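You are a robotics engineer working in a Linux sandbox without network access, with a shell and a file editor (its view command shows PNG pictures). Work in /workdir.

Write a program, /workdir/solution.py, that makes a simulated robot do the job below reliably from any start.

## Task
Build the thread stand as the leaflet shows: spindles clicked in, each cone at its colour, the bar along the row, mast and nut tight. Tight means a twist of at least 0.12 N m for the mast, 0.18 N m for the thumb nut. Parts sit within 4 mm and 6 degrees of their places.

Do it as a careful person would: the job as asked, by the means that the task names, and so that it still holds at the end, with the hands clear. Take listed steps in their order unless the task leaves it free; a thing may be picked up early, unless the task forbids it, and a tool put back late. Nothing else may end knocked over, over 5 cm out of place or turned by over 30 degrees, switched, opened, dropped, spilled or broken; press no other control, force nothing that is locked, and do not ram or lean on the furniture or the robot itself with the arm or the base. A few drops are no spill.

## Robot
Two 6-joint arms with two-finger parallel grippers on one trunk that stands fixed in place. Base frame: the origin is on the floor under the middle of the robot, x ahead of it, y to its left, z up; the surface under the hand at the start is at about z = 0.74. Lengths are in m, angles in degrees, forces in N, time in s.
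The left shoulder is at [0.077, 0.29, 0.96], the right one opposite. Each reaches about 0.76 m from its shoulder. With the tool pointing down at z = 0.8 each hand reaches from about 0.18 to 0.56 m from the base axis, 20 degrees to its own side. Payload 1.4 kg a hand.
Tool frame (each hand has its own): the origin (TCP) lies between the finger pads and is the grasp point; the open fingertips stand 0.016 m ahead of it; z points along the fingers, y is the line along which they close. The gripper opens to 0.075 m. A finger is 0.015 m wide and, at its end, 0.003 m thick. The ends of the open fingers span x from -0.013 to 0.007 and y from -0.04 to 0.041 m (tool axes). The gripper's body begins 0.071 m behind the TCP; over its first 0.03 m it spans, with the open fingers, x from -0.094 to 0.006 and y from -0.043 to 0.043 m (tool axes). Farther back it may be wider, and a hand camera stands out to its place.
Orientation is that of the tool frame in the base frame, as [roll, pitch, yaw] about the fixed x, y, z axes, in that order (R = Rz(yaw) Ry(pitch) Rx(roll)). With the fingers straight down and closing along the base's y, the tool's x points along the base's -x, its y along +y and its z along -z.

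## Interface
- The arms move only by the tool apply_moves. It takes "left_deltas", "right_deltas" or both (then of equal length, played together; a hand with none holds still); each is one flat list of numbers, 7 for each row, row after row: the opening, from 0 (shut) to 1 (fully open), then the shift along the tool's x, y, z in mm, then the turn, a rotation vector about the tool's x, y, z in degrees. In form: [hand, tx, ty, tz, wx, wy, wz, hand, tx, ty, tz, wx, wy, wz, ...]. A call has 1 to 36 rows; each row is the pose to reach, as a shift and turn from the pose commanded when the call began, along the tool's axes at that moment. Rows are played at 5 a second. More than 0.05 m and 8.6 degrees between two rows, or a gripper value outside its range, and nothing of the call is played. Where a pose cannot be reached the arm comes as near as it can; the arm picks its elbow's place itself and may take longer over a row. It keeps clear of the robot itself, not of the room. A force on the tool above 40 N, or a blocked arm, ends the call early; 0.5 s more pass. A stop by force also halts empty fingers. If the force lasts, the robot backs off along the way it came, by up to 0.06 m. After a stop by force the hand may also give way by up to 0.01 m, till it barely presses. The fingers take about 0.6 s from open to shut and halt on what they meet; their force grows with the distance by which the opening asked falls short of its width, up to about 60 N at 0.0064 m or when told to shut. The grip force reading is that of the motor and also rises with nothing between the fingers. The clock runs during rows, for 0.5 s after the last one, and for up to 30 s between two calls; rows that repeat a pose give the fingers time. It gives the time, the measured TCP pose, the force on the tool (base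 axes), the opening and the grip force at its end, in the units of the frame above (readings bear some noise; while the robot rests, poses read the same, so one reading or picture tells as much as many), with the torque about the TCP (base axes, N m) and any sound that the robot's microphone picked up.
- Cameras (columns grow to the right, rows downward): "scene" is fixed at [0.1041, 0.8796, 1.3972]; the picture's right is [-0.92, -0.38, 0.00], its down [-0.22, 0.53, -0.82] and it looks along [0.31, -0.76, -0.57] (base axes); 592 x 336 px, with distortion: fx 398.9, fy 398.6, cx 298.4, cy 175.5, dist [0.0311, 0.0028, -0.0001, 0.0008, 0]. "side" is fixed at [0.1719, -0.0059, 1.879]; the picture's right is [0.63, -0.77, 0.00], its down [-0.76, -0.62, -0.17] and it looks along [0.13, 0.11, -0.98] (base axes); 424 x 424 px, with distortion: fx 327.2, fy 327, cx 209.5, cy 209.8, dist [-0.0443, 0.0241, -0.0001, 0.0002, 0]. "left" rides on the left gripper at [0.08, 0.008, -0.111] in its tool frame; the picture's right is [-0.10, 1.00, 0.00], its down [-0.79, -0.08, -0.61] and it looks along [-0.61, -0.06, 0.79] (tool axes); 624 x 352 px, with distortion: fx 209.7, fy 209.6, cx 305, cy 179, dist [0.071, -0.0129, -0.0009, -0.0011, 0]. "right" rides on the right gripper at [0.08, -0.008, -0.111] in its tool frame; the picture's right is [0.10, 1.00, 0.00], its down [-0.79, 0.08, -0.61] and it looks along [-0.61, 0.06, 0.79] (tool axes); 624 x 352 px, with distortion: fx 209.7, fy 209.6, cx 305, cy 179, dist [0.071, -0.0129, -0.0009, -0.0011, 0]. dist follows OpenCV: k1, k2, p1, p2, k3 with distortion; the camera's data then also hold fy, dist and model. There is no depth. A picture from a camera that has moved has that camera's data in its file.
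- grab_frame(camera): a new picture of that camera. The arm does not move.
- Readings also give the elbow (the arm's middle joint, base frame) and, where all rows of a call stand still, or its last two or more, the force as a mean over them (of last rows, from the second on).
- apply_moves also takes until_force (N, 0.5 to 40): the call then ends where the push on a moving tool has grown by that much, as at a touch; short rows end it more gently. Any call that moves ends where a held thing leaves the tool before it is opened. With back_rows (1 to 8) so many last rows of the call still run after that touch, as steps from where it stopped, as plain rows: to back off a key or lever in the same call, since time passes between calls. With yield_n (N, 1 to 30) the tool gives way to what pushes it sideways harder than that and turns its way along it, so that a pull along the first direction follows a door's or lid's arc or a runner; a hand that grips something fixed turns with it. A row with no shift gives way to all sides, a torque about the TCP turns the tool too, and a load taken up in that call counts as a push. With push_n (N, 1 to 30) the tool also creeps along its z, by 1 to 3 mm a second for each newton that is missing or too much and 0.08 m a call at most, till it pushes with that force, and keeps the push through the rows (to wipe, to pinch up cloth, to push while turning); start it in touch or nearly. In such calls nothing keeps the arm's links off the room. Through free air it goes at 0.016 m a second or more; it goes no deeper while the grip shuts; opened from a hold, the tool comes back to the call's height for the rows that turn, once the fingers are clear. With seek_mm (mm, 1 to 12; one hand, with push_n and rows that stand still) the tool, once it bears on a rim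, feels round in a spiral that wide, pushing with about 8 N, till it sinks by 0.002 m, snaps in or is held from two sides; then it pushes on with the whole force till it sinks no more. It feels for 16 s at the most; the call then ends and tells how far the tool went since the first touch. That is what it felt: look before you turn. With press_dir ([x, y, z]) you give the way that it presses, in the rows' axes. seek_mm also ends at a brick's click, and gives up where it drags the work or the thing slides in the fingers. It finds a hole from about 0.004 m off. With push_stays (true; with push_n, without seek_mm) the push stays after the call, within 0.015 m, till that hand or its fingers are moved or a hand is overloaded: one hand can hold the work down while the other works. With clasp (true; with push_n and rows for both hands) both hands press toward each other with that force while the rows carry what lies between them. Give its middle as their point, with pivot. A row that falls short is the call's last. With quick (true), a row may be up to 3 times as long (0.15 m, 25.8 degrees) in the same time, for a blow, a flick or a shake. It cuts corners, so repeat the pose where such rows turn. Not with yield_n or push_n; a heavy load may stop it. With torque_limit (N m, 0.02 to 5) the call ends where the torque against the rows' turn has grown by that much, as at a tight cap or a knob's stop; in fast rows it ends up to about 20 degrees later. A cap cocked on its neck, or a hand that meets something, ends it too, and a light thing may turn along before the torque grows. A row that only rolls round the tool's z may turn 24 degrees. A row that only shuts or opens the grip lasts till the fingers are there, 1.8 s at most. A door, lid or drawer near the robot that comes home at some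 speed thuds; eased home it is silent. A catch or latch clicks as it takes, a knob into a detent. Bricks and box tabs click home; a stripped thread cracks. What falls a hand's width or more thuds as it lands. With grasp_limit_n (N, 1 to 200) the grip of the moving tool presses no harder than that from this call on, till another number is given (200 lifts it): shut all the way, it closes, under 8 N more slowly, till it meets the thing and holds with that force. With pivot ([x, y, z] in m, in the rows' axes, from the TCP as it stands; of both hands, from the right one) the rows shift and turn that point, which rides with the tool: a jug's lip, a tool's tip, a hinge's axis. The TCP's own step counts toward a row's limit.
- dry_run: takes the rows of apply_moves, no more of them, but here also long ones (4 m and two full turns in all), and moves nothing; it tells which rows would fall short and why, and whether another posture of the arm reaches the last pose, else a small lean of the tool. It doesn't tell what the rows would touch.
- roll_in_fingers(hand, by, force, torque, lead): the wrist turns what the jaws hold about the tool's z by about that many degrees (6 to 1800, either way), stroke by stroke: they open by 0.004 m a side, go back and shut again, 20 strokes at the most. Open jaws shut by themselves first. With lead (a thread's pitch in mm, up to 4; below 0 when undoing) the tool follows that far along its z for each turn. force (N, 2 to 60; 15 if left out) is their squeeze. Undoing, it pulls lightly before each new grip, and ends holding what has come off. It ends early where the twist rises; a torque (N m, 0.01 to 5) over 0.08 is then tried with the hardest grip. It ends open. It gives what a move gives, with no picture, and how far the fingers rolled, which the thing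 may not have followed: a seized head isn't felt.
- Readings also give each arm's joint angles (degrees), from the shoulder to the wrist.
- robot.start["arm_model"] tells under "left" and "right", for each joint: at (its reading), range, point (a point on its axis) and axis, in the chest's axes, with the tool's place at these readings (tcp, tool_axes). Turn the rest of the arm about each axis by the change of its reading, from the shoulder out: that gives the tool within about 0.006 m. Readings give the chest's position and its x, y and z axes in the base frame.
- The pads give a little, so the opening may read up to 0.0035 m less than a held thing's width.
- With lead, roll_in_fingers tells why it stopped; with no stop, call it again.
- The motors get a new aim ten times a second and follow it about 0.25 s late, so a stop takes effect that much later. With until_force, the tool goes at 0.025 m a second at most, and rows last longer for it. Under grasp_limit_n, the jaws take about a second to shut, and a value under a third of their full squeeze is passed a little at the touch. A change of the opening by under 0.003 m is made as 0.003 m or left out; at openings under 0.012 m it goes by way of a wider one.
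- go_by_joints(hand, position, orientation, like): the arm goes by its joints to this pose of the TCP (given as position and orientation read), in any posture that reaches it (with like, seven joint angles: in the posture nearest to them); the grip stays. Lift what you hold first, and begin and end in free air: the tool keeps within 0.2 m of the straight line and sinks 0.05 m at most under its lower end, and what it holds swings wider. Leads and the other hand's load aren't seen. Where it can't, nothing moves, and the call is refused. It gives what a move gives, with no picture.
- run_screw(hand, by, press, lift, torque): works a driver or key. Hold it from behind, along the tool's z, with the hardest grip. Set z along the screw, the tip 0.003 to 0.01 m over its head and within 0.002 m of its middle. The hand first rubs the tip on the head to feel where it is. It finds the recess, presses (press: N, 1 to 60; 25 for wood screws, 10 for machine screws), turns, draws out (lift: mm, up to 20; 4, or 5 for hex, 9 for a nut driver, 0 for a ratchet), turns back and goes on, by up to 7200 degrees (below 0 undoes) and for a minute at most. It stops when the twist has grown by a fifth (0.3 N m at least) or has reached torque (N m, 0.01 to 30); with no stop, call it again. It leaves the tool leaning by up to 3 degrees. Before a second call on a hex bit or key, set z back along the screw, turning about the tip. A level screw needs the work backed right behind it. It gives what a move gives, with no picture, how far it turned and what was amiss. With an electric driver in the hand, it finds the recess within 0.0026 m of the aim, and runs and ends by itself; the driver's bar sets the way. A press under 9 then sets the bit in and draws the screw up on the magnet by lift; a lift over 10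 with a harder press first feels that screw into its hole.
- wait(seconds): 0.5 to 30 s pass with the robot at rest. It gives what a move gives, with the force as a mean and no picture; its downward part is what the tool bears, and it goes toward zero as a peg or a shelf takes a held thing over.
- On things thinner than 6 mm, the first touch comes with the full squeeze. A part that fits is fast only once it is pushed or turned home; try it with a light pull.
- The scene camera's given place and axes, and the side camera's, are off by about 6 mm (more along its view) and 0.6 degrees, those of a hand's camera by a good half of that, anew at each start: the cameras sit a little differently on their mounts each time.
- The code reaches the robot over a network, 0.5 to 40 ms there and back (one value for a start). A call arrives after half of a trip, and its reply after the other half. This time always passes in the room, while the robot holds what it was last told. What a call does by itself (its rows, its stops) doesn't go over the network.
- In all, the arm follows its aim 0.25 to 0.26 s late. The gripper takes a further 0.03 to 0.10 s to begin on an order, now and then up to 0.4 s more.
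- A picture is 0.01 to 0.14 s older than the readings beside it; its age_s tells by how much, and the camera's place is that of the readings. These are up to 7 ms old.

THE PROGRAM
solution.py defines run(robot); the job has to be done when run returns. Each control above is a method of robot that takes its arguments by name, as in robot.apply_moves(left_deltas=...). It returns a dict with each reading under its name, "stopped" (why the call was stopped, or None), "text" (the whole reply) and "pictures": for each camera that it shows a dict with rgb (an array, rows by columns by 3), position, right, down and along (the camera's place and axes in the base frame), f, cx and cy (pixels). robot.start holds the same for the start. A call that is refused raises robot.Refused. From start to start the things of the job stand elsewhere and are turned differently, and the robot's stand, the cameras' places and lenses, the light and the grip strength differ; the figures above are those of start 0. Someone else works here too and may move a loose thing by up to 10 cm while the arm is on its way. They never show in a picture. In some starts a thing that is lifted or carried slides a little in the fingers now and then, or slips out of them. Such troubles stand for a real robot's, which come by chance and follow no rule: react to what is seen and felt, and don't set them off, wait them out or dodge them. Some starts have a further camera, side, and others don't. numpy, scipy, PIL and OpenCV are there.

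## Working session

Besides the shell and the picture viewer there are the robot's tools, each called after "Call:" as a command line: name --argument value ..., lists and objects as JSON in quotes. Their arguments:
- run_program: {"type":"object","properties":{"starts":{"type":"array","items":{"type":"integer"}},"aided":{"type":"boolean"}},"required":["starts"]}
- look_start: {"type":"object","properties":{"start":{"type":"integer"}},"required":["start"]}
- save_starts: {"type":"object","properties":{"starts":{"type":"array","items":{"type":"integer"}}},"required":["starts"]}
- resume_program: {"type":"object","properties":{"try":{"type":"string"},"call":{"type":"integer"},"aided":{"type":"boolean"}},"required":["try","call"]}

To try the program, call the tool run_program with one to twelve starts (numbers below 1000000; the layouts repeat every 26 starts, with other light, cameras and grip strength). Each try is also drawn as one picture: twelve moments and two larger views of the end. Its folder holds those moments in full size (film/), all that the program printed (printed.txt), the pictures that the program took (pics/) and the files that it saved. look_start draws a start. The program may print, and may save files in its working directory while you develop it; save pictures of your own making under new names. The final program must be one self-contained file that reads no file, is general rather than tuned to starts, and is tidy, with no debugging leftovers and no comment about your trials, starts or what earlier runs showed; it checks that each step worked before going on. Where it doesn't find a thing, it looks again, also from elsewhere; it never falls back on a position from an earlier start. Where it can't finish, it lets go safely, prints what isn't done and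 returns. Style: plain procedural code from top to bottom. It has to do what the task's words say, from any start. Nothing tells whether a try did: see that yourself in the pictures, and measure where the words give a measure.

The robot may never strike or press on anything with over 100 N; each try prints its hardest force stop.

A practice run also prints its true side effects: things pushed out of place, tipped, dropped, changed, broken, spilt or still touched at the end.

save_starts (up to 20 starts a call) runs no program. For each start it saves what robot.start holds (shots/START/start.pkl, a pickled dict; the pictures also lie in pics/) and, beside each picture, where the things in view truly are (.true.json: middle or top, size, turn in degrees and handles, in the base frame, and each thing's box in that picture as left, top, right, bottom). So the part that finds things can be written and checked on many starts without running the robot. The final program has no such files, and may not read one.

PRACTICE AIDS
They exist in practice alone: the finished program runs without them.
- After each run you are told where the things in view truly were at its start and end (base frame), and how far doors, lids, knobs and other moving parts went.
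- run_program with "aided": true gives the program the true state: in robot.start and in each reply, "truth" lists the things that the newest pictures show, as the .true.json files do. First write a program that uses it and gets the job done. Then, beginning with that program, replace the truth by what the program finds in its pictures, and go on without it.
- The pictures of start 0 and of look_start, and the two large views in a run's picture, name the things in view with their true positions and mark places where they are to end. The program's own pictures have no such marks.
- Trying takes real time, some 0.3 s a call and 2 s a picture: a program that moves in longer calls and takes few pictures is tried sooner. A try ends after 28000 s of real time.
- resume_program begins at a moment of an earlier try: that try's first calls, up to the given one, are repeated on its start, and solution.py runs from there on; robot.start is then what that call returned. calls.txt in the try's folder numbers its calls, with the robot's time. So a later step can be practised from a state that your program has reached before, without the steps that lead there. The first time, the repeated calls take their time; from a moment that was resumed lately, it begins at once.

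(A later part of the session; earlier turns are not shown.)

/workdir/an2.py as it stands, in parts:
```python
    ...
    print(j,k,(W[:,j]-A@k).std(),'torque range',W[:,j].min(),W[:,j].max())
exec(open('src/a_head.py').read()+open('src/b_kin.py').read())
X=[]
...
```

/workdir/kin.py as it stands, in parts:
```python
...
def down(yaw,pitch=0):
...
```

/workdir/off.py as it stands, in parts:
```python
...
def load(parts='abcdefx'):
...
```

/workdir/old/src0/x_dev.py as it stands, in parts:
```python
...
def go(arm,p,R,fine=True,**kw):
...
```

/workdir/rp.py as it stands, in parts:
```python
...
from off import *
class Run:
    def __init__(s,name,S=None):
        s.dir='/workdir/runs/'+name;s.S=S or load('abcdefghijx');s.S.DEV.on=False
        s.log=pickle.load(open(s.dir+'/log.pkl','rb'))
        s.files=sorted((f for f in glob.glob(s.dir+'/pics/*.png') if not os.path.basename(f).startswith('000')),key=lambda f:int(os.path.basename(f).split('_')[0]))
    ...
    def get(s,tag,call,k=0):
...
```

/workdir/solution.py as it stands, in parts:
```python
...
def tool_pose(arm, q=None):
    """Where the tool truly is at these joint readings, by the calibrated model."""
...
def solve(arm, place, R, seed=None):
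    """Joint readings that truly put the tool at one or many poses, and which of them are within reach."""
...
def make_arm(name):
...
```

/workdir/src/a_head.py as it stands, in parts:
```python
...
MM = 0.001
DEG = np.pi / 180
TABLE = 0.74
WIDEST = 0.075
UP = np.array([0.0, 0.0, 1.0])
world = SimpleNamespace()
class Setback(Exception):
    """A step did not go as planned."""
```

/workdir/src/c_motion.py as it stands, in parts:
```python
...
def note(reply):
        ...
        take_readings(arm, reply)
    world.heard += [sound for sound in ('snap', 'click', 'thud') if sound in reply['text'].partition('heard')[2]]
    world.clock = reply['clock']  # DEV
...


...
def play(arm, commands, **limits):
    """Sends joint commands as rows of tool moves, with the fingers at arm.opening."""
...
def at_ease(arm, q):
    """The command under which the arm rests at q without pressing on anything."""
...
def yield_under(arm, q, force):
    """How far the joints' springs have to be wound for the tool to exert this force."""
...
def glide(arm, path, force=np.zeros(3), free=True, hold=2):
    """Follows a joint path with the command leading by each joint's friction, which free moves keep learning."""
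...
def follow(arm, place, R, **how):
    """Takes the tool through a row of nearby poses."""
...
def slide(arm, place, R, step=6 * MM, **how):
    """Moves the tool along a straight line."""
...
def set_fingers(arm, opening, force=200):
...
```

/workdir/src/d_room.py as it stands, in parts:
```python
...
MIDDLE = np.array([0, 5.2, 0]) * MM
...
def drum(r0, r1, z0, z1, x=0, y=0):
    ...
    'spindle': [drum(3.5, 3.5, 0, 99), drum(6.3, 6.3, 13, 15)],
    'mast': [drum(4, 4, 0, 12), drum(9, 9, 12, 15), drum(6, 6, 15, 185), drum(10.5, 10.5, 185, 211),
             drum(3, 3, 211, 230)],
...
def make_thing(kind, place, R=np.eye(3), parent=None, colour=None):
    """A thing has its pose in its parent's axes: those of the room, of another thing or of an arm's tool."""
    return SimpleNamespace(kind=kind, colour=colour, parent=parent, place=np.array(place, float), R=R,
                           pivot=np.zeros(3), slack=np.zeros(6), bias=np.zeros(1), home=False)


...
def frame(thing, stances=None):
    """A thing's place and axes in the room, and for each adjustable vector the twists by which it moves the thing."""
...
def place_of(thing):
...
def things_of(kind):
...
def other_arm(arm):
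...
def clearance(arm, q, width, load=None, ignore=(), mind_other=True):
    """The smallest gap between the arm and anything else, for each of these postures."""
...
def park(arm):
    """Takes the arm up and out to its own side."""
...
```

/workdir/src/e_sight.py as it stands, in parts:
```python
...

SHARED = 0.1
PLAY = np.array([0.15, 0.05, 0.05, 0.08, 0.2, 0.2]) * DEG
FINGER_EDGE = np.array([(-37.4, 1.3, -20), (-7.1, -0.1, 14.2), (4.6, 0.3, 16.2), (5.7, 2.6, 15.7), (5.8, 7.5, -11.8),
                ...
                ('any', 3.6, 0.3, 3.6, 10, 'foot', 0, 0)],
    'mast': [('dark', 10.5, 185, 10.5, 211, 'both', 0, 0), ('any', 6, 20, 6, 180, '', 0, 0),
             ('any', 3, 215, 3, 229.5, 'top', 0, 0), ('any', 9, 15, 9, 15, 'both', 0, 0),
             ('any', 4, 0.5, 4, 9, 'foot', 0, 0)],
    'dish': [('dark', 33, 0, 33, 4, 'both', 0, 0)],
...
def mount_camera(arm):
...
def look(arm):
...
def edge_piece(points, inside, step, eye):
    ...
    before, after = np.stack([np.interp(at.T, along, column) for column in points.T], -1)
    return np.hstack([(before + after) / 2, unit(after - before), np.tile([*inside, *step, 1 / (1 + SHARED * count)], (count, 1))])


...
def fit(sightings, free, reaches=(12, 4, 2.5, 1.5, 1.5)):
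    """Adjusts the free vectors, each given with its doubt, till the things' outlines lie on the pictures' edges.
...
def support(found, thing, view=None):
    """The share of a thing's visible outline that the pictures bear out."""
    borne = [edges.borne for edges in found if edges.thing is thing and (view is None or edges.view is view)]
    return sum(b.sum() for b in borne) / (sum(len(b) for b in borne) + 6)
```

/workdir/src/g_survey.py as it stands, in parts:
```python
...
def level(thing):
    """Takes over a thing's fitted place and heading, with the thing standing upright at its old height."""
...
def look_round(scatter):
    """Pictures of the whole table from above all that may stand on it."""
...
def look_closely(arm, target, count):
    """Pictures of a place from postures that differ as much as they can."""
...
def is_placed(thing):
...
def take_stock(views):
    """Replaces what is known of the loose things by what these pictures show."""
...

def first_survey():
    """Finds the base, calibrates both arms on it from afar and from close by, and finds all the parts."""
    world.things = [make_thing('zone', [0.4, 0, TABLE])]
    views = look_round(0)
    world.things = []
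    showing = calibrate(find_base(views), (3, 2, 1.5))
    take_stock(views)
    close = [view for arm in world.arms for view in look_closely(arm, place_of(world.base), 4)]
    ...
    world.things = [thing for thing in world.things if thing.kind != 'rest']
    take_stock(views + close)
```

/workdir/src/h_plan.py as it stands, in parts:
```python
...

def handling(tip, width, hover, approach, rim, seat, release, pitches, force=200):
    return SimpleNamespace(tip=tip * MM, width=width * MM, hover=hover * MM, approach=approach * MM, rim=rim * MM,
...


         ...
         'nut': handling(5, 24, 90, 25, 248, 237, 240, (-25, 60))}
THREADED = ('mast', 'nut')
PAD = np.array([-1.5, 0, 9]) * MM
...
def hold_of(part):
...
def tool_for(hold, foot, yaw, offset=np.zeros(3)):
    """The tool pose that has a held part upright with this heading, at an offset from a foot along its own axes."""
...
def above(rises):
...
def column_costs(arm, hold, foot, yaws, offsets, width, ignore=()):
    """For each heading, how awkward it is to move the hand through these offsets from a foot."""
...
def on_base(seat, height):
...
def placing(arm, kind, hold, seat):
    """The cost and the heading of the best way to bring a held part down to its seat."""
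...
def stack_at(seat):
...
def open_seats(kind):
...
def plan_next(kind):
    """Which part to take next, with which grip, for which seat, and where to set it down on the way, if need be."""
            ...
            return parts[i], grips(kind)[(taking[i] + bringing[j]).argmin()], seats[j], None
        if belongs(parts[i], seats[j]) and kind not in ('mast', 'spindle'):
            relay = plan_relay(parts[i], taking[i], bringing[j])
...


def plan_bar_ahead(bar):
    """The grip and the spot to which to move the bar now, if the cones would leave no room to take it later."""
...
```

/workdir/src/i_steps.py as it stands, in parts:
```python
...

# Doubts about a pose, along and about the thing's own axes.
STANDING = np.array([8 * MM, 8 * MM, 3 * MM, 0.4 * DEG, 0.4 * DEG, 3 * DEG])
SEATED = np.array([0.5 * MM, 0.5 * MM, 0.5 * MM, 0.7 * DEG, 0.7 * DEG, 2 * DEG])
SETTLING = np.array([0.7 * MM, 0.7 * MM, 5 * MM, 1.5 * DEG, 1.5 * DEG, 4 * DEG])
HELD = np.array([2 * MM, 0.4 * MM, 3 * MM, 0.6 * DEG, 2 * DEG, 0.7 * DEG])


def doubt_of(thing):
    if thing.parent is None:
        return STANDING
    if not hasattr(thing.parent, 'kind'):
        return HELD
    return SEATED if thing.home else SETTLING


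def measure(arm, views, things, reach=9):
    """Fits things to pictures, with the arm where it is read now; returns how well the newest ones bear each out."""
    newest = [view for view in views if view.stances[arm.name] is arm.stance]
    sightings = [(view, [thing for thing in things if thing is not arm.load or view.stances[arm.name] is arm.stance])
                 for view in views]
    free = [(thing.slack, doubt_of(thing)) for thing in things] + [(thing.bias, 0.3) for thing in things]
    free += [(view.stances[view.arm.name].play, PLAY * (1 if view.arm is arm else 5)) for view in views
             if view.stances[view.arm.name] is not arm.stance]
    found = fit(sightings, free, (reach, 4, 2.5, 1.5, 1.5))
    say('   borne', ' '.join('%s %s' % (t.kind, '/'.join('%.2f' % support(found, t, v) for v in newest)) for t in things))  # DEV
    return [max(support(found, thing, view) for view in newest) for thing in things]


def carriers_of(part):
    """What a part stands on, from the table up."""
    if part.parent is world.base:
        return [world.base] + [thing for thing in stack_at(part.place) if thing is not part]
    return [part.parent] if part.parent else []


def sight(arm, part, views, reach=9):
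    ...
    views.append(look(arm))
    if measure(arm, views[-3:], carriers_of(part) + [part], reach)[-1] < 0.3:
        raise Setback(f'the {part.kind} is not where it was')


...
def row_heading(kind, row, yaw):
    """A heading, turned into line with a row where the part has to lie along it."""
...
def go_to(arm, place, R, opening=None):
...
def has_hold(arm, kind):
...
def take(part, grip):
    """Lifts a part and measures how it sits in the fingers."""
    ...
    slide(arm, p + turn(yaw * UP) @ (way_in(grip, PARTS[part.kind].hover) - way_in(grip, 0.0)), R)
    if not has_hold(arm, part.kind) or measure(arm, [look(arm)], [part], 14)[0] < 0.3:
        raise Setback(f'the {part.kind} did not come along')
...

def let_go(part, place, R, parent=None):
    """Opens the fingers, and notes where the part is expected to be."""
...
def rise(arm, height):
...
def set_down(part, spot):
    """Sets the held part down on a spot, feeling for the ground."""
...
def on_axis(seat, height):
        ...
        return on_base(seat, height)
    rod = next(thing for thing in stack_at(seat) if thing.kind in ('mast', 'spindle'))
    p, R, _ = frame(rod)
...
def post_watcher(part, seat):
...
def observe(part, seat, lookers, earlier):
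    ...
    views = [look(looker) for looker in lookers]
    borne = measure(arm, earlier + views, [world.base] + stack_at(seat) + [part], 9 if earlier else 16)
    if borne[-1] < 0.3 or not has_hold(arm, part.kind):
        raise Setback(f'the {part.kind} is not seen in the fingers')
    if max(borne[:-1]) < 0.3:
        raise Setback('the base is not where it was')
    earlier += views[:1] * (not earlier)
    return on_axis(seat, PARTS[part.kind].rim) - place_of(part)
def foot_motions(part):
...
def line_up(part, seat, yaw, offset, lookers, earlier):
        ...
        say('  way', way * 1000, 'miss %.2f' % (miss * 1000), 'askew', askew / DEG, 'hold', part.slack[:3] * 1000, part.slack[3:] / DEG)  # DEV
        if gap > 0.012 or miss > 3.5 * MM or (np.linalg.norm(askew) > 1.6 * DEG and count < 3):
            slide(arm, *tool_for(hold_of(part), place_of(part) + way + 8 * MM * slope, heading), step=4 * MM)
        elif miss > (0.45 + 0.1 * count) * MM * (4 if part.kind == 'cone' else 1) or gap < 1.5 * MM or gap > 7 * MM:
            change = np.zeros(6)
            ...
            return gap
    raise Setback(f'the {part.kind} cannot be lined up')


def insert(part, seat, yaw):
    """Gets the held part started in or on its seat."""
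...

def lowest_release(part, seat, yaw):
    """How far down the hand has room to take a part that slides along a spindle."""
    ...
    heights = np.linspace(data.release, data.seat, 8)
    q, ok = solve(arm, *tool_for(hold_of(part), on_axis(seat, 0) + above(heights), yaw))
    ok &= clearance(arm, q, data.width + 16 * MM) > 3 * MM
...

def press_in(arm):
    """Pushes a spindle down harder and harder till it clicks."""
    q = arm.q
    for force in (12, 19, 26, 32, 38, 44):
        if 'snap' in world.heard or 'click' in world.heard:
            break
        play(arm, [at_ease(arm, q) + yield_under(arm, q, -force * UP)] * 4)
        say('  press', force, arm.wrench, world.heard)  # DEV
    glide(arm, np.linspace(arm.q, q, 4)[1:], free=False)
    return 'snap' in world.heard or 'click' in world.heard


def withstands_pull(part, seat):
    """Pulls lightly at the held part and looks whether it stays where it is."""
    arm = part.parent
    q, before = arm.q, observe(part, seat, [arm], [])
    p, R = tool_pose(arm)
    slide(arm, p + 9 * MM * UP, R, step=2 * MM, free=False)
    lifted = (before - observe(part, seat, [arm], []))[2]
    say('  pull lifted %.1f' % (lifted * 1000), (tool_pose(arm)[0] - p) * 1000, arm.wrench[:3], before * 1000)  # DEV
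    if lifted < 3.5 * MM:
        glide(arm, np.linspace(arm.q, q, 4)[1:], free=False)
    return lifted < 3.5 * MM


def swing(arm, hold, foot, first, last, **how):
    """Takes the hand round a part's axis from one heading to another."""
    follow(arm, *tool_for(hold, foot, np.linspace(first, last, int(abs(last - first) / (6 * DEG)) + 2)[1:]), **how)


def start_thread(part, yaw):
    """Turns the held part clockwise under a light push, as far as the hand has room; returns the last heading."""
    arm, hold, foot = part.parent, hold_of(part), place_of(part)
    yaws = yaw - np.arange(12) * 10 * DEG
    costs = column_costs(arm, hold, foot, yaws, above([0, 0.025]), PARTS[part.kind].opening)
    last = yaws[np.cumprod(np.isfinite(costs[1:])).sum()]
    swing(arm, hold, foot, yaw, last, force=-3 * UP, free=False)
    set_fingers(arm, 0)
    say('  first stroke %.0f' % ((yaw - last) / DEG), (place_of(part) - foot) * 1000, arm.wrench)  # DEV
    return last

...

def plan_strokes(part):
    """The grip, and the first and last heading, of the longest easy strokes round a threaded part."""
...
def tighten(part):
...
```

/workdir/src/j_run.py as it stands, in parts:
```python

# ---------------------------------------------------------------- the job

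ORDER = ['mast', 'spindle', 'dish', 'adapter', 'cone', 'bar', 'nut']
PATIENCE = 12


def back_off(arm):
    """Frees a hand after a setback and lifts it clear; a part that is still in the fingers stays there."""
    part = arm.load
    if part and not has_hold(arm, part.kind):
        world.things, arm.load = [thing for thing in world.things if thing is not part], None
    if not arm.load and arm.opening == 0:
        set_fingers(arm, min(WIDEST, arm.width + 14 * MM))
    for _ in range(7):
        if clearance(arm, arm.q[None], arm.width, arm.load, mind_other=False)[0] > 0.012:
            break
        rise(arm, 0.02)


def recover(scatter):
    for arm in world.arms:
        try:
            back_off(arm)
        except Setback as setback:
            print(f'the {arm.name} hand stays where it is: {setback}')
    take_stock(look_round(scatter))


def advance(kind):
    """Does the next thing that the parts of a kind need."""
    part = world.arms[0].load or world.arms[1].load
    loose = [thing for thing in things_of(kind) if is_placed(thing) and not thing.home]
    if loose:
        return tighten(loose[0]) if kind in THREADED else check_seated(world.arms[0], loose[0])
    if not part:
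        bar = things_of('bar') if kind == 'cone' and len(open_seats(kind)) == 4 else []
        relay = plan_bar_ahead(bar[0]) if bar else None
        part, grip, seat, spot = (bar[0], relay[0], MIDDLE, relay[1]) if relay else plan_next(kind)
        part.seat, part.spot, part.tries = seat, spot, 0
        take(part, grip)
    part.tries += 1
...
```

View /workdir/v/a.png

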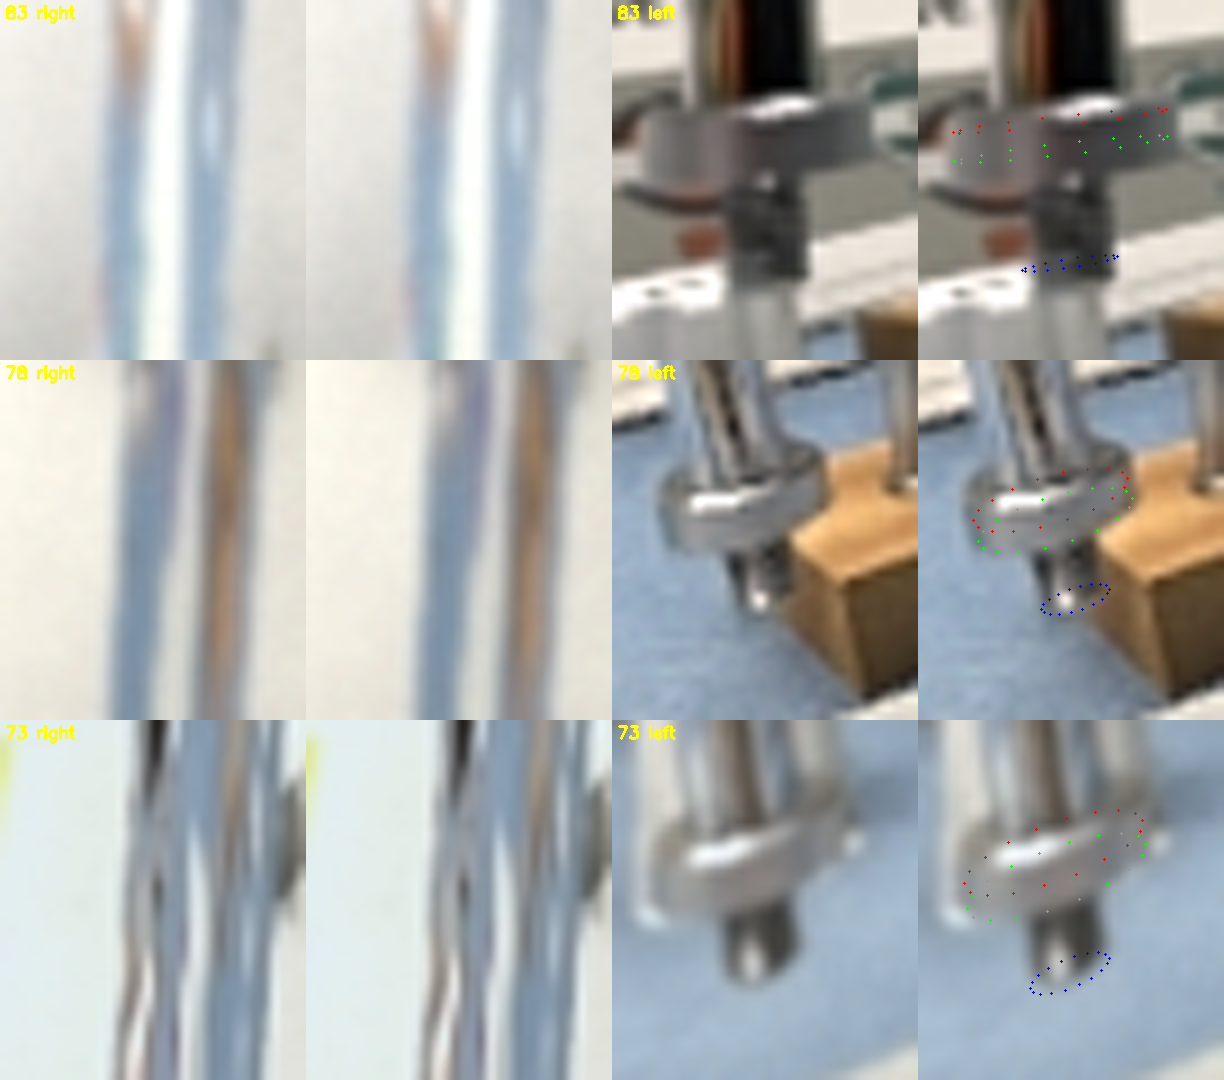

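```bash
cd /workdir; python3 - <<'EOF'
def sub(p,a,b,n=1):
    s=open('src/'+p).read();assert s.count(a)>=1,(p,a);open('src/'+p,'w').write(s.replace(a,b) if n==0 else s.replace(a,b,n))
sub('e_sight.py',"""('any', 6, 20, 6, 180, '', 0, 0),""","""('any', 6, 24, 6, 180, '', 0, 0),""")
sub('e_sight.py',"""('any', 9, 15, 9, 15, 'both', 0, 0),
             ('any', 4, 0.5, 4, 9, 'foot', 0, 0)],""","""('any', 9.8, 11, 9.8, 17.8, 'both', 0, 0),
             ('any', 3.5, 0.3, 3.5, 9.5, 'foot', 0, 0)],""")
sub('d_room.py',"drum(4, 4, 0, 12), drum(9, 9, 12, 15), drum(6, 6, 15, 185)","drum(3.5, 3.5, 0, 11), drum(9.8, 9.8, 11, 18), drum(6, 6, 18, 185)")
sub('d_room.py',"bias=np.zeros(1), home=False)","bias=np.zeros(1), entered=False, home=False, dips=0)")
sub('e_sight.py',"SHARED = 0.1\n","")
sub('e_sight.py',"1 / (1 + SHARED * count)","1 / (1 + 0.1 * count)")
sub('e_sight.py','''    """The share of a thing's visible outline that the pictures bear out."""
    borne = [edges.borne for edges in found if edges.thing is thing and (view is None or edges.view is view)]
    return sum(b.sum() for b in borne) / (sum(len(b) for b in borne) + 6)
''','''    """The share of a thing's visible outline that the pictures bear out."""
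    borne = [edges.borne for edges in found if edges.thing is thing and (view is None or edges.view is view)]
    return sum(b.sum() for b in borne) / (sum(len(b) for b in borne) + 6)


def in_sight(found, thing, views):
    return any(len(edges.pixels) > 30 for edges in found if edges.thing is thing and any(edges.view is view for view in views))
''')
sub('a_head.py','''    """A step did not go as planned."""
''','''    """A step did not go as planned, and things may not be where they were."""


class Miss(Setback):
    """A part did not go onto its seat; it is still in the fingers."""
''')
sub('c_motion.py',"('snap', 'click', 'thud')","('snap', 'click')")
s=open('src/h_plan.py').read()
a=s.index('def handling(');b=s.index("THREADED = ")
s=s[:a]+'''def handling(tip, width, hover, approach, rim, seat, release, dip, proof, pitches, force=200):
    return SimpleNamespace(tip=tip * MM, width=width * MM, hover=hover * MM, approach=approach * MM, rim=rim * MM,
                           seat=seat * MM, release=release * MM, dip=dip * MM, proof=proof * MM, force=force,
                           opening=min(WIDEST, (width + 20) * MM), pitches=np.arange(pitches[0], pitches[1] + 1, 5) * DEG)


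# Height of the fingertips on the part and its width there; how far above the part and above its rim the hand starts
# to look; heights of its foot over the table at the rim, on its seat and where it may be let go; how far it is dipped
# past the rim, and how far it has to go to count as entered; the fingers' pitches.
PARTS = {'mast': handling(190, 21, 50, 30, 29.5, 17.5, 17.5, 7.5, 3.8, (5, 60)),
         'spindle': handling(69, 7, 70, 40, 29.5, 17, 17, 9, 4.5, (5, 60)),
         'dish': handling(6.5, 20, 90, 40, 115, 33.5, 70, 15, 10, (-25, 60)),
         'adapter': handling(22, 31, 90, 40, 115, 48, 80, 15, 10, (-25, 60)),
         'cone': handling(75, 54, 70, 50, 91, 37.5, 37.5, 12, 6, (-20, 60), force=15),
         'bar': handling(2.5, 18, 80, 22, 247, 228.5, 228.5, 12, 7, (10, 45)),
         'nut': handling(5, 24, 90, 25, 247, 236.5, 240, 5, 1.5, (-25, 60))}
RODS = ('mast', 'spindle')
'''+s[b:]
s=s.replace("kind not in ('mast', 'spindle')","kind not in RODS")
open('src/h_plan.py','w').write(s)

s=open('src/i_steps.py').read()
a=s.index('# Doubts about');b=s.index('def carriers_of')
s=s[:a]+'''# Doubts about a pose, along and about the thing's own axes.
STANDING = np.array([8 * MM, 8 * MM, 3 * MM, 0.4 * DEG, 0.4 * DEG, 3 * DEG])
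SEATED = np.array([0.4 * MM, 0.4 * MM, 0.7 * MM, 0.35 * DEG, 0.35 * DEG, 2 * DEG])
SETTLING = np.array([0.7 * MM, 0.7 * MM, 4 * MM, 1.5 * DEG, 1.5 * DEG, 4 * DEG])
HELD = np.array([2 * MM, 0.4 * MM, 1.3 * MM, 0.6 * DEG, 2 * DEG, 0.7 * DEG])


def doubt_of(thing):
    if thing.parent is None:
        return STANDING
    if not hasattr(thing.parent, 'kind'):
        return HELD
    return SEATED if thing.home or thing.kind in RODS else SETTLING


def measure(arm, views, things, reach=9):
    """Fits things to pictures, with the arm where it is read now; returns how well the newest ones bear out the last."""
    newest = [view for view in views if view.stances[arm.name] is arm.stance]
    sightings = [(view, [thing for thing in things if thing is not arm.load or view.stances[arm.name] is arm.stance])
                 for view in views]
    free = [(thing.slack, doubt_of(thing)) for thing in things] + [(thing.bias, 0.3) for thing in things]
    free += [(view.stances[view.arm.name].play, PLAY * (1 if view.arm is arm else 5)) for view in views
             if view.stances[view.arm.name] is not arm.stance]
    found = fit(sightings, free, (reach, 4, 2.5, 1.5, 1.5))
    say('   borne', ' '.join('%s %s' % (t.kind, '/'.join('%.2f' % support(found, t, v) for v in newest)) for t in things))  # DEV
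    borne = [max(support(found, thing, view) for view in newest) for thing in things]
    first = things[0]
    if first.parent is None and (np.hypot(*first.slack[:2]) > 0.018 or borne[0] < 0.35 and in_sight(found, first, newest)):
        raise Setback(f'the {first.kind} is not where it was')
    return borne[-1]


'''+s[b:]
s=s.replace("carriers_of(part) + [part], reach)[-1] < 0.3","carriers_of(part) + [part], reach) < 0.3")
s=s.replace("measure(arm, [look(arm)], [part], 14)[0] < 0.3","measure(arm, [look(arm)], [part], 14) < 0.3")
s=s.replace("thing.kind in ('mast', 'spindle'))","thing.kind in RODS)")
a=s.index("    borne = measure(arm, earlier + views");b=s.index("    earlier += views[:1]")
s=s[:a]+'''    borne = measure(arm, earlier + views, [world.base] + stack_at(seat) + [part], 9 if earlier else 16)
    if borne < 0.3 or not has_hold(arm, part.kind):
        raise Setback(f'the {part.kind} is not seen in the fingers')
'''+s[b:]
s=s.replace("way + 8 * MM * slope","way + 9 * MM * slope").replace("if gap > 0.012 or miss > 3.5 * MM","if gap > 0.014 or miss > 4.5 * MM")
s=s.replace("miss > (0.45 + 0.1 * count) * MM * (4 if part.kind == 'cone' else 1) or gap < 1.5 * MM or gap > 7 * MM","miss > (0.5 + 0.1 * count) * MM * (3 if part.kind == 'cone' else 1) or gap < 1 * MM or gap > 10 * MM")
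s=s.replace("raise Setback(f'the {part.kind} cannot be lined up')","raise Miss(f'the {part.kind} cannot be lined up')")
a=s.index("def insert(");b=s.index("def lowest_release")
s=s[:a]+'''def dip(part, gap):
    """Lowers the part to the rim by the shoulder alone, and from there straight down."""
    arm, change = part.parent, np.zeros(6)
    change[1] = -(gap + MM) / foot_motions(part)[2, 0]
    goal = tool_pose(arm)[0][2] - gap - PARTS[part.kind].dip
    glide(arm, arm.q + np.linspace(0, 1, 6)[1:, None] * change, free=False)
    p, R = tool_pose(arm)
    slide(arm, p + (goal - p[2]) * UP, R, step=1.5 * MM, free=False)


def insert(part, seat):
    """Brings the held part to its seat and gets it started there."""
    arm, data, earlier = part.parent, PARTS[part.kind], []
    level(world.base)
    cost, yaw = placing(arm, part.kind, hold_of(part), seat)
    say('ASSEMBLE', part.kind, seat[0], 'yaw %.0f cost %.1f' % (yaw / DEG, cost))  # DEV
    if np.isinf(cost):
        raise Setback(f'the {part.kind} cannot be brought to its seat in this hold')
    go_to(arm, *tool_for(hold_of(part), on_axis(seat, data.rim + data.approach), yaw))
    lookers = post_watcher(part, seat)
    for _ in SEARCH:
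        offset, part.dips = SEARCH[part.dips % len(SEARCH)], part.dips + 1
        dip(part, line_up(part, seat, yaw, offset, lookers, earlier))
        way = observe(part, seat, lookers, earlier)
        say('  DIPPED', part.kind, offset * 1000, way * 1000, arm.wrench[:3])  # DEV
        if way[2] > data.proof and np.hypot(*way[:2]) < (8 if part.kind == 'cone' else 3.5) * MM:
            part.entered, part.yaw = True, row_heading(part.kind, world.base, yaw)
            world.heard.clear()
            return
        rise(arm, max(way[2], 0) + 9 * MM)
    raise Miss(f'the {part.kind} does not go in')


def height_of(part):
    return place_of(part)[2] - place_of(world.base)[2]


def lower(part, seat, height):
    """Lowers the part along its seat's axis in short stages, till it is at a height or is held up."""
    arm, now = part.parent, height_of(part)
    for stage in np.linspace(now, height, int(abs(now - height) / 0.025) + 2)[1:]:
        slide(arm, *tool_for(hold_of(part), on_axis(seat, stage), part.yaw), step=3 * MM, free=False)
        say('  lowered to %.1f' % (stage * 1000), (place_of(part) - on_axis(seat, stage)) * 1000, arm.wrench[:3])  # DEV
        if height_of(part) - stage > 5 * MM:
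            break


'''+s[b:]
s=s.replace("def lowest_release(part, seat, yaw):","def lowest_release(part, seat):").replace("on_axis(seat, 0) + above(heights), yaw))","on_axis(seat, 0) + above(heights), part.yaw))")
a=s.index("def press_in(");b=s.index("def plan_strokes")
s=s[:a]+'''def press_in(arm):
    """Pushes a spindle down harder and harder till it clicks."""
    q = arm.q
    for force in (14, 21, 27, 32, 37, 42):
        if world.heard:
            break
        play(arm, [at_ease(arm, q) + yield_under(arm, q, -force * UP)] * 4)
        say('  press', force, arm.wrench, world.heard)  # DEV
    glide(arm, np.linspace(arm.q, q, 4)[1:], free=False)
    return bool(world.heard)


def withstands_pull(arm):
    """Pulls lightly at the held part and feels whether it stays where it is."""
    q, (p, R) = arm.q, tool_pose(arm)
    slide(arm, p + 10 * MM * UP, R, step=2 * MM, free=False)
    firm = tool_pose(arm)[0][2] - p[2] < 5 * MM
    say('  pull', (tool_pose(arm)[0] - p) * 1000, arm.wrench[:3])  # DEV
    if firm:
        glide(arm, np.linspace(arm.q, q, 4)[1:], free=False)
    return firm


def swing(arm, hold, foot, first, last, **how):
    """Takes the hand round a part's axis from one heading to another."""
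    follow(arm, *tool_for(hold, foot, np.linspace(first, last, int(abs(last - first) / (6 * DEG)) + 2)[1:]), **how)


def start_thread(part, seat):
    """Turns the held part clockwise under a light push, as far as the hand has room."""
    arm, hold, foot = part.parent, hold_of(part), on_axis(seat, height_of(part))
    yaws = part.yaw - np.arange(12) * 10 * DEG
    costs = column_costs(arm, hold, foot, yaws, above([0, 0.025]), PARTS[part.kind].opening)
    part.yaw = yaws[np.cumprod(np.isfinite(costs[1:])).sum()]
    swing(arm, hold, foot, yaws[0], part.yaw, force=-3 * UP, free=False)
    play(arm, [at_ease(arm, arm.q)])
    say('  first stroke %.0f' % ((yaws[0] - part.yaw) / DEG), (place_of(part) - foot) * 1000, arm.wrench)  # DEV


def fasten(part, seat):
    """Takes an entered part as far as it goes in this grip; returns whether it may be let go."""
    arm, data = part.parent, PARTS[part.kind]
    park(other_arm(arm))
    if part.kind in THREADED:
        start_thread(part, seat)
        return withstands_pull(arm)
    if part.kind == 'spindle':
        lower(part, seat, data.seat + 1.5 * MM)
        return press_in(arm) or withstands_pull(arm)
    release = lowest_release(part, seat)
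    lower(part, seat, release - 1.5 * MM)
    return height_of(part) < max(release + 5 * MM, data.rim - 0.03)


def withdraw(part, seat):
    """Leaves the part on its seat and lifts the hand clear."""
    arm, data = part.parent, PARTS[part.kind]
    clear = data.rim + data.approach - height_of(part)
    height = (data.seat + height_of(part)) / 2 if part.kind in THREADED else data.seat
    let_go(part, on_base(seat, height), frame(world.base)[1], world.base)
    rise(arm, clear)


def check_seated(arm, part):
    """Looks whether a part sits where it belongs, if need be from elsewhere; if not, it counts as lost."""
    part.place[2] = PARTS[part.kind].seat
    for again in (False, True):
        part.slack[:] = 0
        views = look_closely(arm, place_of(part), 2) if again else []
        views.append(look(arm))
        borne = measure(arm, views, carriers_of(part) + [part], 12)
        say('  SEATED', part.kind, part.slack[:3] * 1000, part.slack[3:] / DEG)  # DEV
        level(world.base)
        if borne > 0.3 and np.abs(part.slack[:3]).max() < 3.5 * MM and np.abs(part.slack[3:]).max() < 5 * DEG:
            part.home, part.slack[:] = True, 0
            return
    world.things = [thing for thing in world.things if thing is not part]
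    raise Setback(f'the {part.kind} is not on its seat')


def assemble(part, seat):
    """Brings the held part to its seat and leaves it there."""
    arm = part.parent
    if not part.entered:
        insert(part, seat)
    if not fasten(part, seat):
        part.entered = False
        rise(arm, PARTS[part.kind].rim + 0.02 - height_of(part))
        raise Miss(f'the {part.kind} has not taken hold')
    withdraw(part, seat)
    if part.kind not in THREADED:
        check_seated(arm, part)


'''+s[b:]
open('src/i_steps.py','w').write(s)

open('src/j_run.py','w').write('''

# ---------------------------------------------------------------- the job

ORDER = ['mast', 'spindle', 'dish', 'adapter', 'cone', 'bar', 'nut']
PATIENCE = 20


def held_part():
    return world.arms[0].load or world.arms[1].load


def back_off(arm):
    """Frees a hand after a setback and lifts it clear; a part that is still in the fingers stays there."""
    part = arm.load
    if part and not has_hold(arm, part.kind):
        world.things, arm.load = [thing for thing in world.things if thing is not part], None
    if arm.load and arm.load.entered:
        return
    if not arm.load and arm.opening == 0:
        set_fingers(arm, min(WIDEST, max(arm.width, PARTS[part.kind].width if part else 0) + 16 * MM))
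    for _ in range(7):
        p, R = tool_pose(arm)
        if clearance(arm, arm.q[None], arm.width, arm.load, mind_other=False)[0] > 0.016 or not solve(arm, p + 0.02 * UP, R, arm.q)[1]:
            break
        rise(arm, 0.02)


def recover(setback):
    for arm in world.arms:
        back_off(arm)
    part = held_part()
    if world.calibrated and not (part and (part.entered or isinstance(setback, Miss))):
        take_stock(look_round(1))


def advance(kind):
    """Does the next thing that the parts of a kind need."""
    dev_snapshot('advance', kind)  # DEV
    part = held_part()
    loose = [thing for thing in things_of(kind) if is_placed(thing) and not thing.home]
    if loose:
        return tighten(loose[0]) if kind in THREADED else check_seated(world.arms[0], loose[0])
    if not part:
        bar = things_of('bar') if kind == 'cone' and len(open_seats(kind)) == 4 else []
        relay = plan_bar_ahead(bar[0]) if bar else None
        part, grip, seat, spot = (bar[0], relay[0], MIDDLE, relay[1]) if relay else plan_next(kind)
        part.seat, part.spot, part.tries = seat, spot, 0
        take(part, grip)
    part.tries += 1
    if part.spot or (part.tries > 3 and not part.entered and part.kind not in RODS):
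        set_down(part, part.spot or part.origin)
    else:
        assemble(part, part.seat)


def undone():
    return [kind for kind in ORDER if open_seats(kind) or not all(thing.home for thing in things_of(kind))]


def stand_clear():
    """Lets go of what is still held, where it is safe, and takes both hands away."""
    part = held_part()
    if part and part.entered:
        withdraw(part, part.seat)
    elif part:
        set_down(part, part.origin)
    for arm in world.arms:
        park(arm)


def set_up(robot):
    world.robot, world.heard, world.random = robot, [], np.random.default_rng(0)
    world.arms = make_arm('left'), make_arm('right')
    world.trunk, world.base = make_thing('trunk', [0, 0, TABLE]), None
    world.things, world.calibrated = [], False
    for arm in world.arms:
        mount_camera(arm)


def run(robot):
    set_up(robot)
    dev_resume(robot)  # DEV
    setback, setbacks = None, 0
    while undone() and setbacks < PATIENCE:
        try:
            if setback:
                recover(setback)
            setback = None
            if not world.calibrated:
                first_survey(min(setbacks, 1))
            advance(undone()[0])
        except (Setback, robot.Refused) as trouble:
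            print(f'{undone()[0]}: {trouble}')
            setback, setbacks = trouble, setbacks + 1
            if setbacks > DEV.patience: return  # DEV
    for _ in range(3):
        try:
            for arm in world.arms * bool(setback):
                back_off(arm)
            stand_clear()
            break
        except (Setback, robot.Refused) as trouble:
            print(f'clearing the hands: {trouble}')
            setback = trouble
    print('not done: ' + ', '.join(undone()) if undone() else 'the thread stand is built')
''')
sub('g_survey.py',"def first_survey():","def first_survey(scatter):")
sub('g_survey.py',"""    world.things = [make_thing('zone', [0.4, 0, TABLE])]
    views = look_round(0)
""","""    world.things = [make_thing('zone', [0.4, 0, TABLE])]
    for arm in world.arms:
        arm.zero[:], arm.shift[:], arm.camera.slack[:] = 0, 0, 0
    views = look_round(scatter)
""")
sub('g_survey.py',"    take_stock(views + close)\n","    take_stock(views + close)\n    world.calibrated = True\n")
open('src/x_dev.py','w').write('''

import pickle, time, traceback, io, builtins, weakref, os, zlib
np.set_printoptions(precision=2, suppress=True, linewidth=220)
TEXT, PICS = [], {}
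DEV = SimpleNamespace(on=True, echo=False, patience=6, pics=0, resume=None)


class Snap(pickle.Pickler):
    def persistent_id(self, obj):
        e = PICS.get(id(obj))
        if e and e[1]() is obj: return e[0]
        if obj is world.robot: return 'robot'


def dev_snapshot(tag, *what):
    if DEV.on:
        f = io.BytesIO(); Snap(f).dump((world, what))
        with open('log.pkl', 'ab') as o: pickle.dump((tag, getattr(world, 'calls', 0), f.getvalue()), o)


def dev_resume(robot):
    pass


def flush():
    say('cpu', time.process_time())


def dev_reply(r):
    world.calls = getattr(world, 'calls', 0) + 1
    t = ' | '.join(l for l in r['text'].split('\\n') if not l.startswith(('left_', 'right_', 'chest', 'clock')) and 'joints allow' not in l)
    if r['stopped'] or 'reach' in t or 'heard' in t:
        say('!!', t[:200])


def dev_look(view, reply):
    world.calls = view.call = getattr(world, 'calls', 0) + 1
    view.truth = reply.get('truth')
    PICS[id(view.rgb)] = (DEV.pics, weakref.ref(view.rgb)); DEV.pics += 1
    if view.truth and DEV.on:
        with open('truth.pkl', 'ab') as o: pickle.dump((world.calls, view.truth), o)


def say(*a):
    line = '%4d %6.1f ' % (getattr(world, 'calls', 0), getattr(world, 'clock', 0)) + ' '.join(str(x) for x in a)
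    if DEV.on:
        with open('log.txt', 'a') as o: o.write(line + '\\n')
    if DEV.echo: builtins.print(line)


def print(*a):
    say('PRINT', *a)
''')
s=open('rp.py').read()
s=s.replace("s.log=pickle.load(open(s.dir+'/log.pkl','rb'))","s.log=many(s.dir+'/log.pkl')\n        if isinstance(s.log[0],list):s.log=s.log[0]")
s=s.replace("class Run:","def many(p):\n    out=[];f=open(p,'rb')\n    while True:\n        try:out.append(pickle.load(f))\n        except EOFError:return out\nclass Run:")
open('rp.py','w').write(s)
EOF
python3 build.py dev; python3 -m pyflakes solution.py 2>/dev/null | head; grep -n "world.heard\|leave_on_seat" src/*.py | cut -c1-140; sed -n '/^def tighten/,$p' src/i_steps.py
```

```text
1927 lines
src/c_motion.py:14:    world.heard += [sound for sound in ('snap', 'click') if sound in reply['text'].partition('heard')[2]]
src/i_steps.py:268:            world.heard.clear()
src/i_steps.py:301:        if world.heard:
src/i_steps.py:304:        say('  press', force, arm.wrench, world.heard)  # DEV
src/i_steps.py:306:    return bool(world.heard)
src/i_steps.py:417:        say('  stroke', arm.wrench, arm.width, 'z %.1f' % (part.slack[2] * 1000), world.heard)  # DEV
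src/j_run.py:73:    world.robot, world.heard, world.random = robot, [], np.random.default_rng(0)
def tighten(part):
    """Screws a part down stroke by stroke, till it has twice resisted the hardest grip."""
    level(world.base)
    grip, first, last = plan_strokes(part)
    arm, hold = grip.arm, planned_hold(part.kind, grip.pitch)
    say('TIGHTEN', part.kind, arm.name, 'pitch %.0f from %.0f to %.0f' % (grip.pitch / DEG, first / DEG, last / DEG))  # DEV
    views, resisted = reach_for(part, grip, first, 0.04), 0
    for _ in range(int(10 * 2 * np.pi / (first - last))):
        grasp(arm, part.kind)
        swing(arm, hold, upright_foot(part), first, last, free=False)
        twist = arm.wrench[5]
        say('  stroke', arm.wrench, arm.width, 'z %.1f' % (part.slack[2] * 1000), world.heard)  # DEV
        resisted = resisted + 1 if twist > TIGHT[part.kind] + 0.04 else 0
        set_fingers(arm, PARTS[part.kind].width + 16 * MM)
        if resisted == 2:
            rise(arm, 0.035)
            return check_seated(arm, part)
        swing(arm, hold, upright_foot(part), last, first)
        sight(arm, part, views)
        settle_at(arm, *tool_for(hold, upright_foot(part), first), tolerance=1.8 * MM)
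    raise Setback(f'the {part.kind} does not get tight')
```

```bash
cd /workdir && ls && wc -l src/* solution.py && ls runs | tail -8 && free -m && nproc
```

```text
an1.py
an2.py
an3.py
basefit.py
brief.sh
build.py
cal2.py
calfit.py
cam.py
carve.py
col1.py
crop.py
e1.py
e10.py
e11.py
e12.py
e13.py
e14.py
e2.py
e3.py
e4.py
e5.py
e6.py
e7.py
e8.py
e9.py
fake.py
fing.pkl
fing.py
hull0.npy
hull1.npy
kin.py
lay.py
lib0.py
lib1.py
meas.py
mk.py
models.pkl
mont.py
off.py
old
pics
plan.py
play.py
plot.py
rp.py
runs
shots
show.py
solution.py
src
start0
stiff.py
t1.py
t2.py
t3.py
t4.py
t5.py
t6.py
t7.py
t8.py
t9.py
t_s.py
t_survey.py
u1.py
u2.py
u3.py
u4.py
u5.py
u6.py
u7.py
u8.py
v
    30 src/a_head.py
   138 src/b_kin.py
   140 src/c_motion.py
   246 src/d_room.py
   256 src/e_sight.py
   124 src/f_find.py
   186 src/g_survey.py
   214 src/h_plan.py
   426 src/i_steps.py
   106 src/j_run.py
    53 src/x_dev.py
  1927 solution.py
  3846 total
041_start1
041_start12
041_start19
041_start8
042_start1
042_start19
042_start2
042_start4
               total        used        free      shared  buff/cache   available
Mem:            3984         240        3829          13          77        3743
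Swap:              0           0           0
2
```

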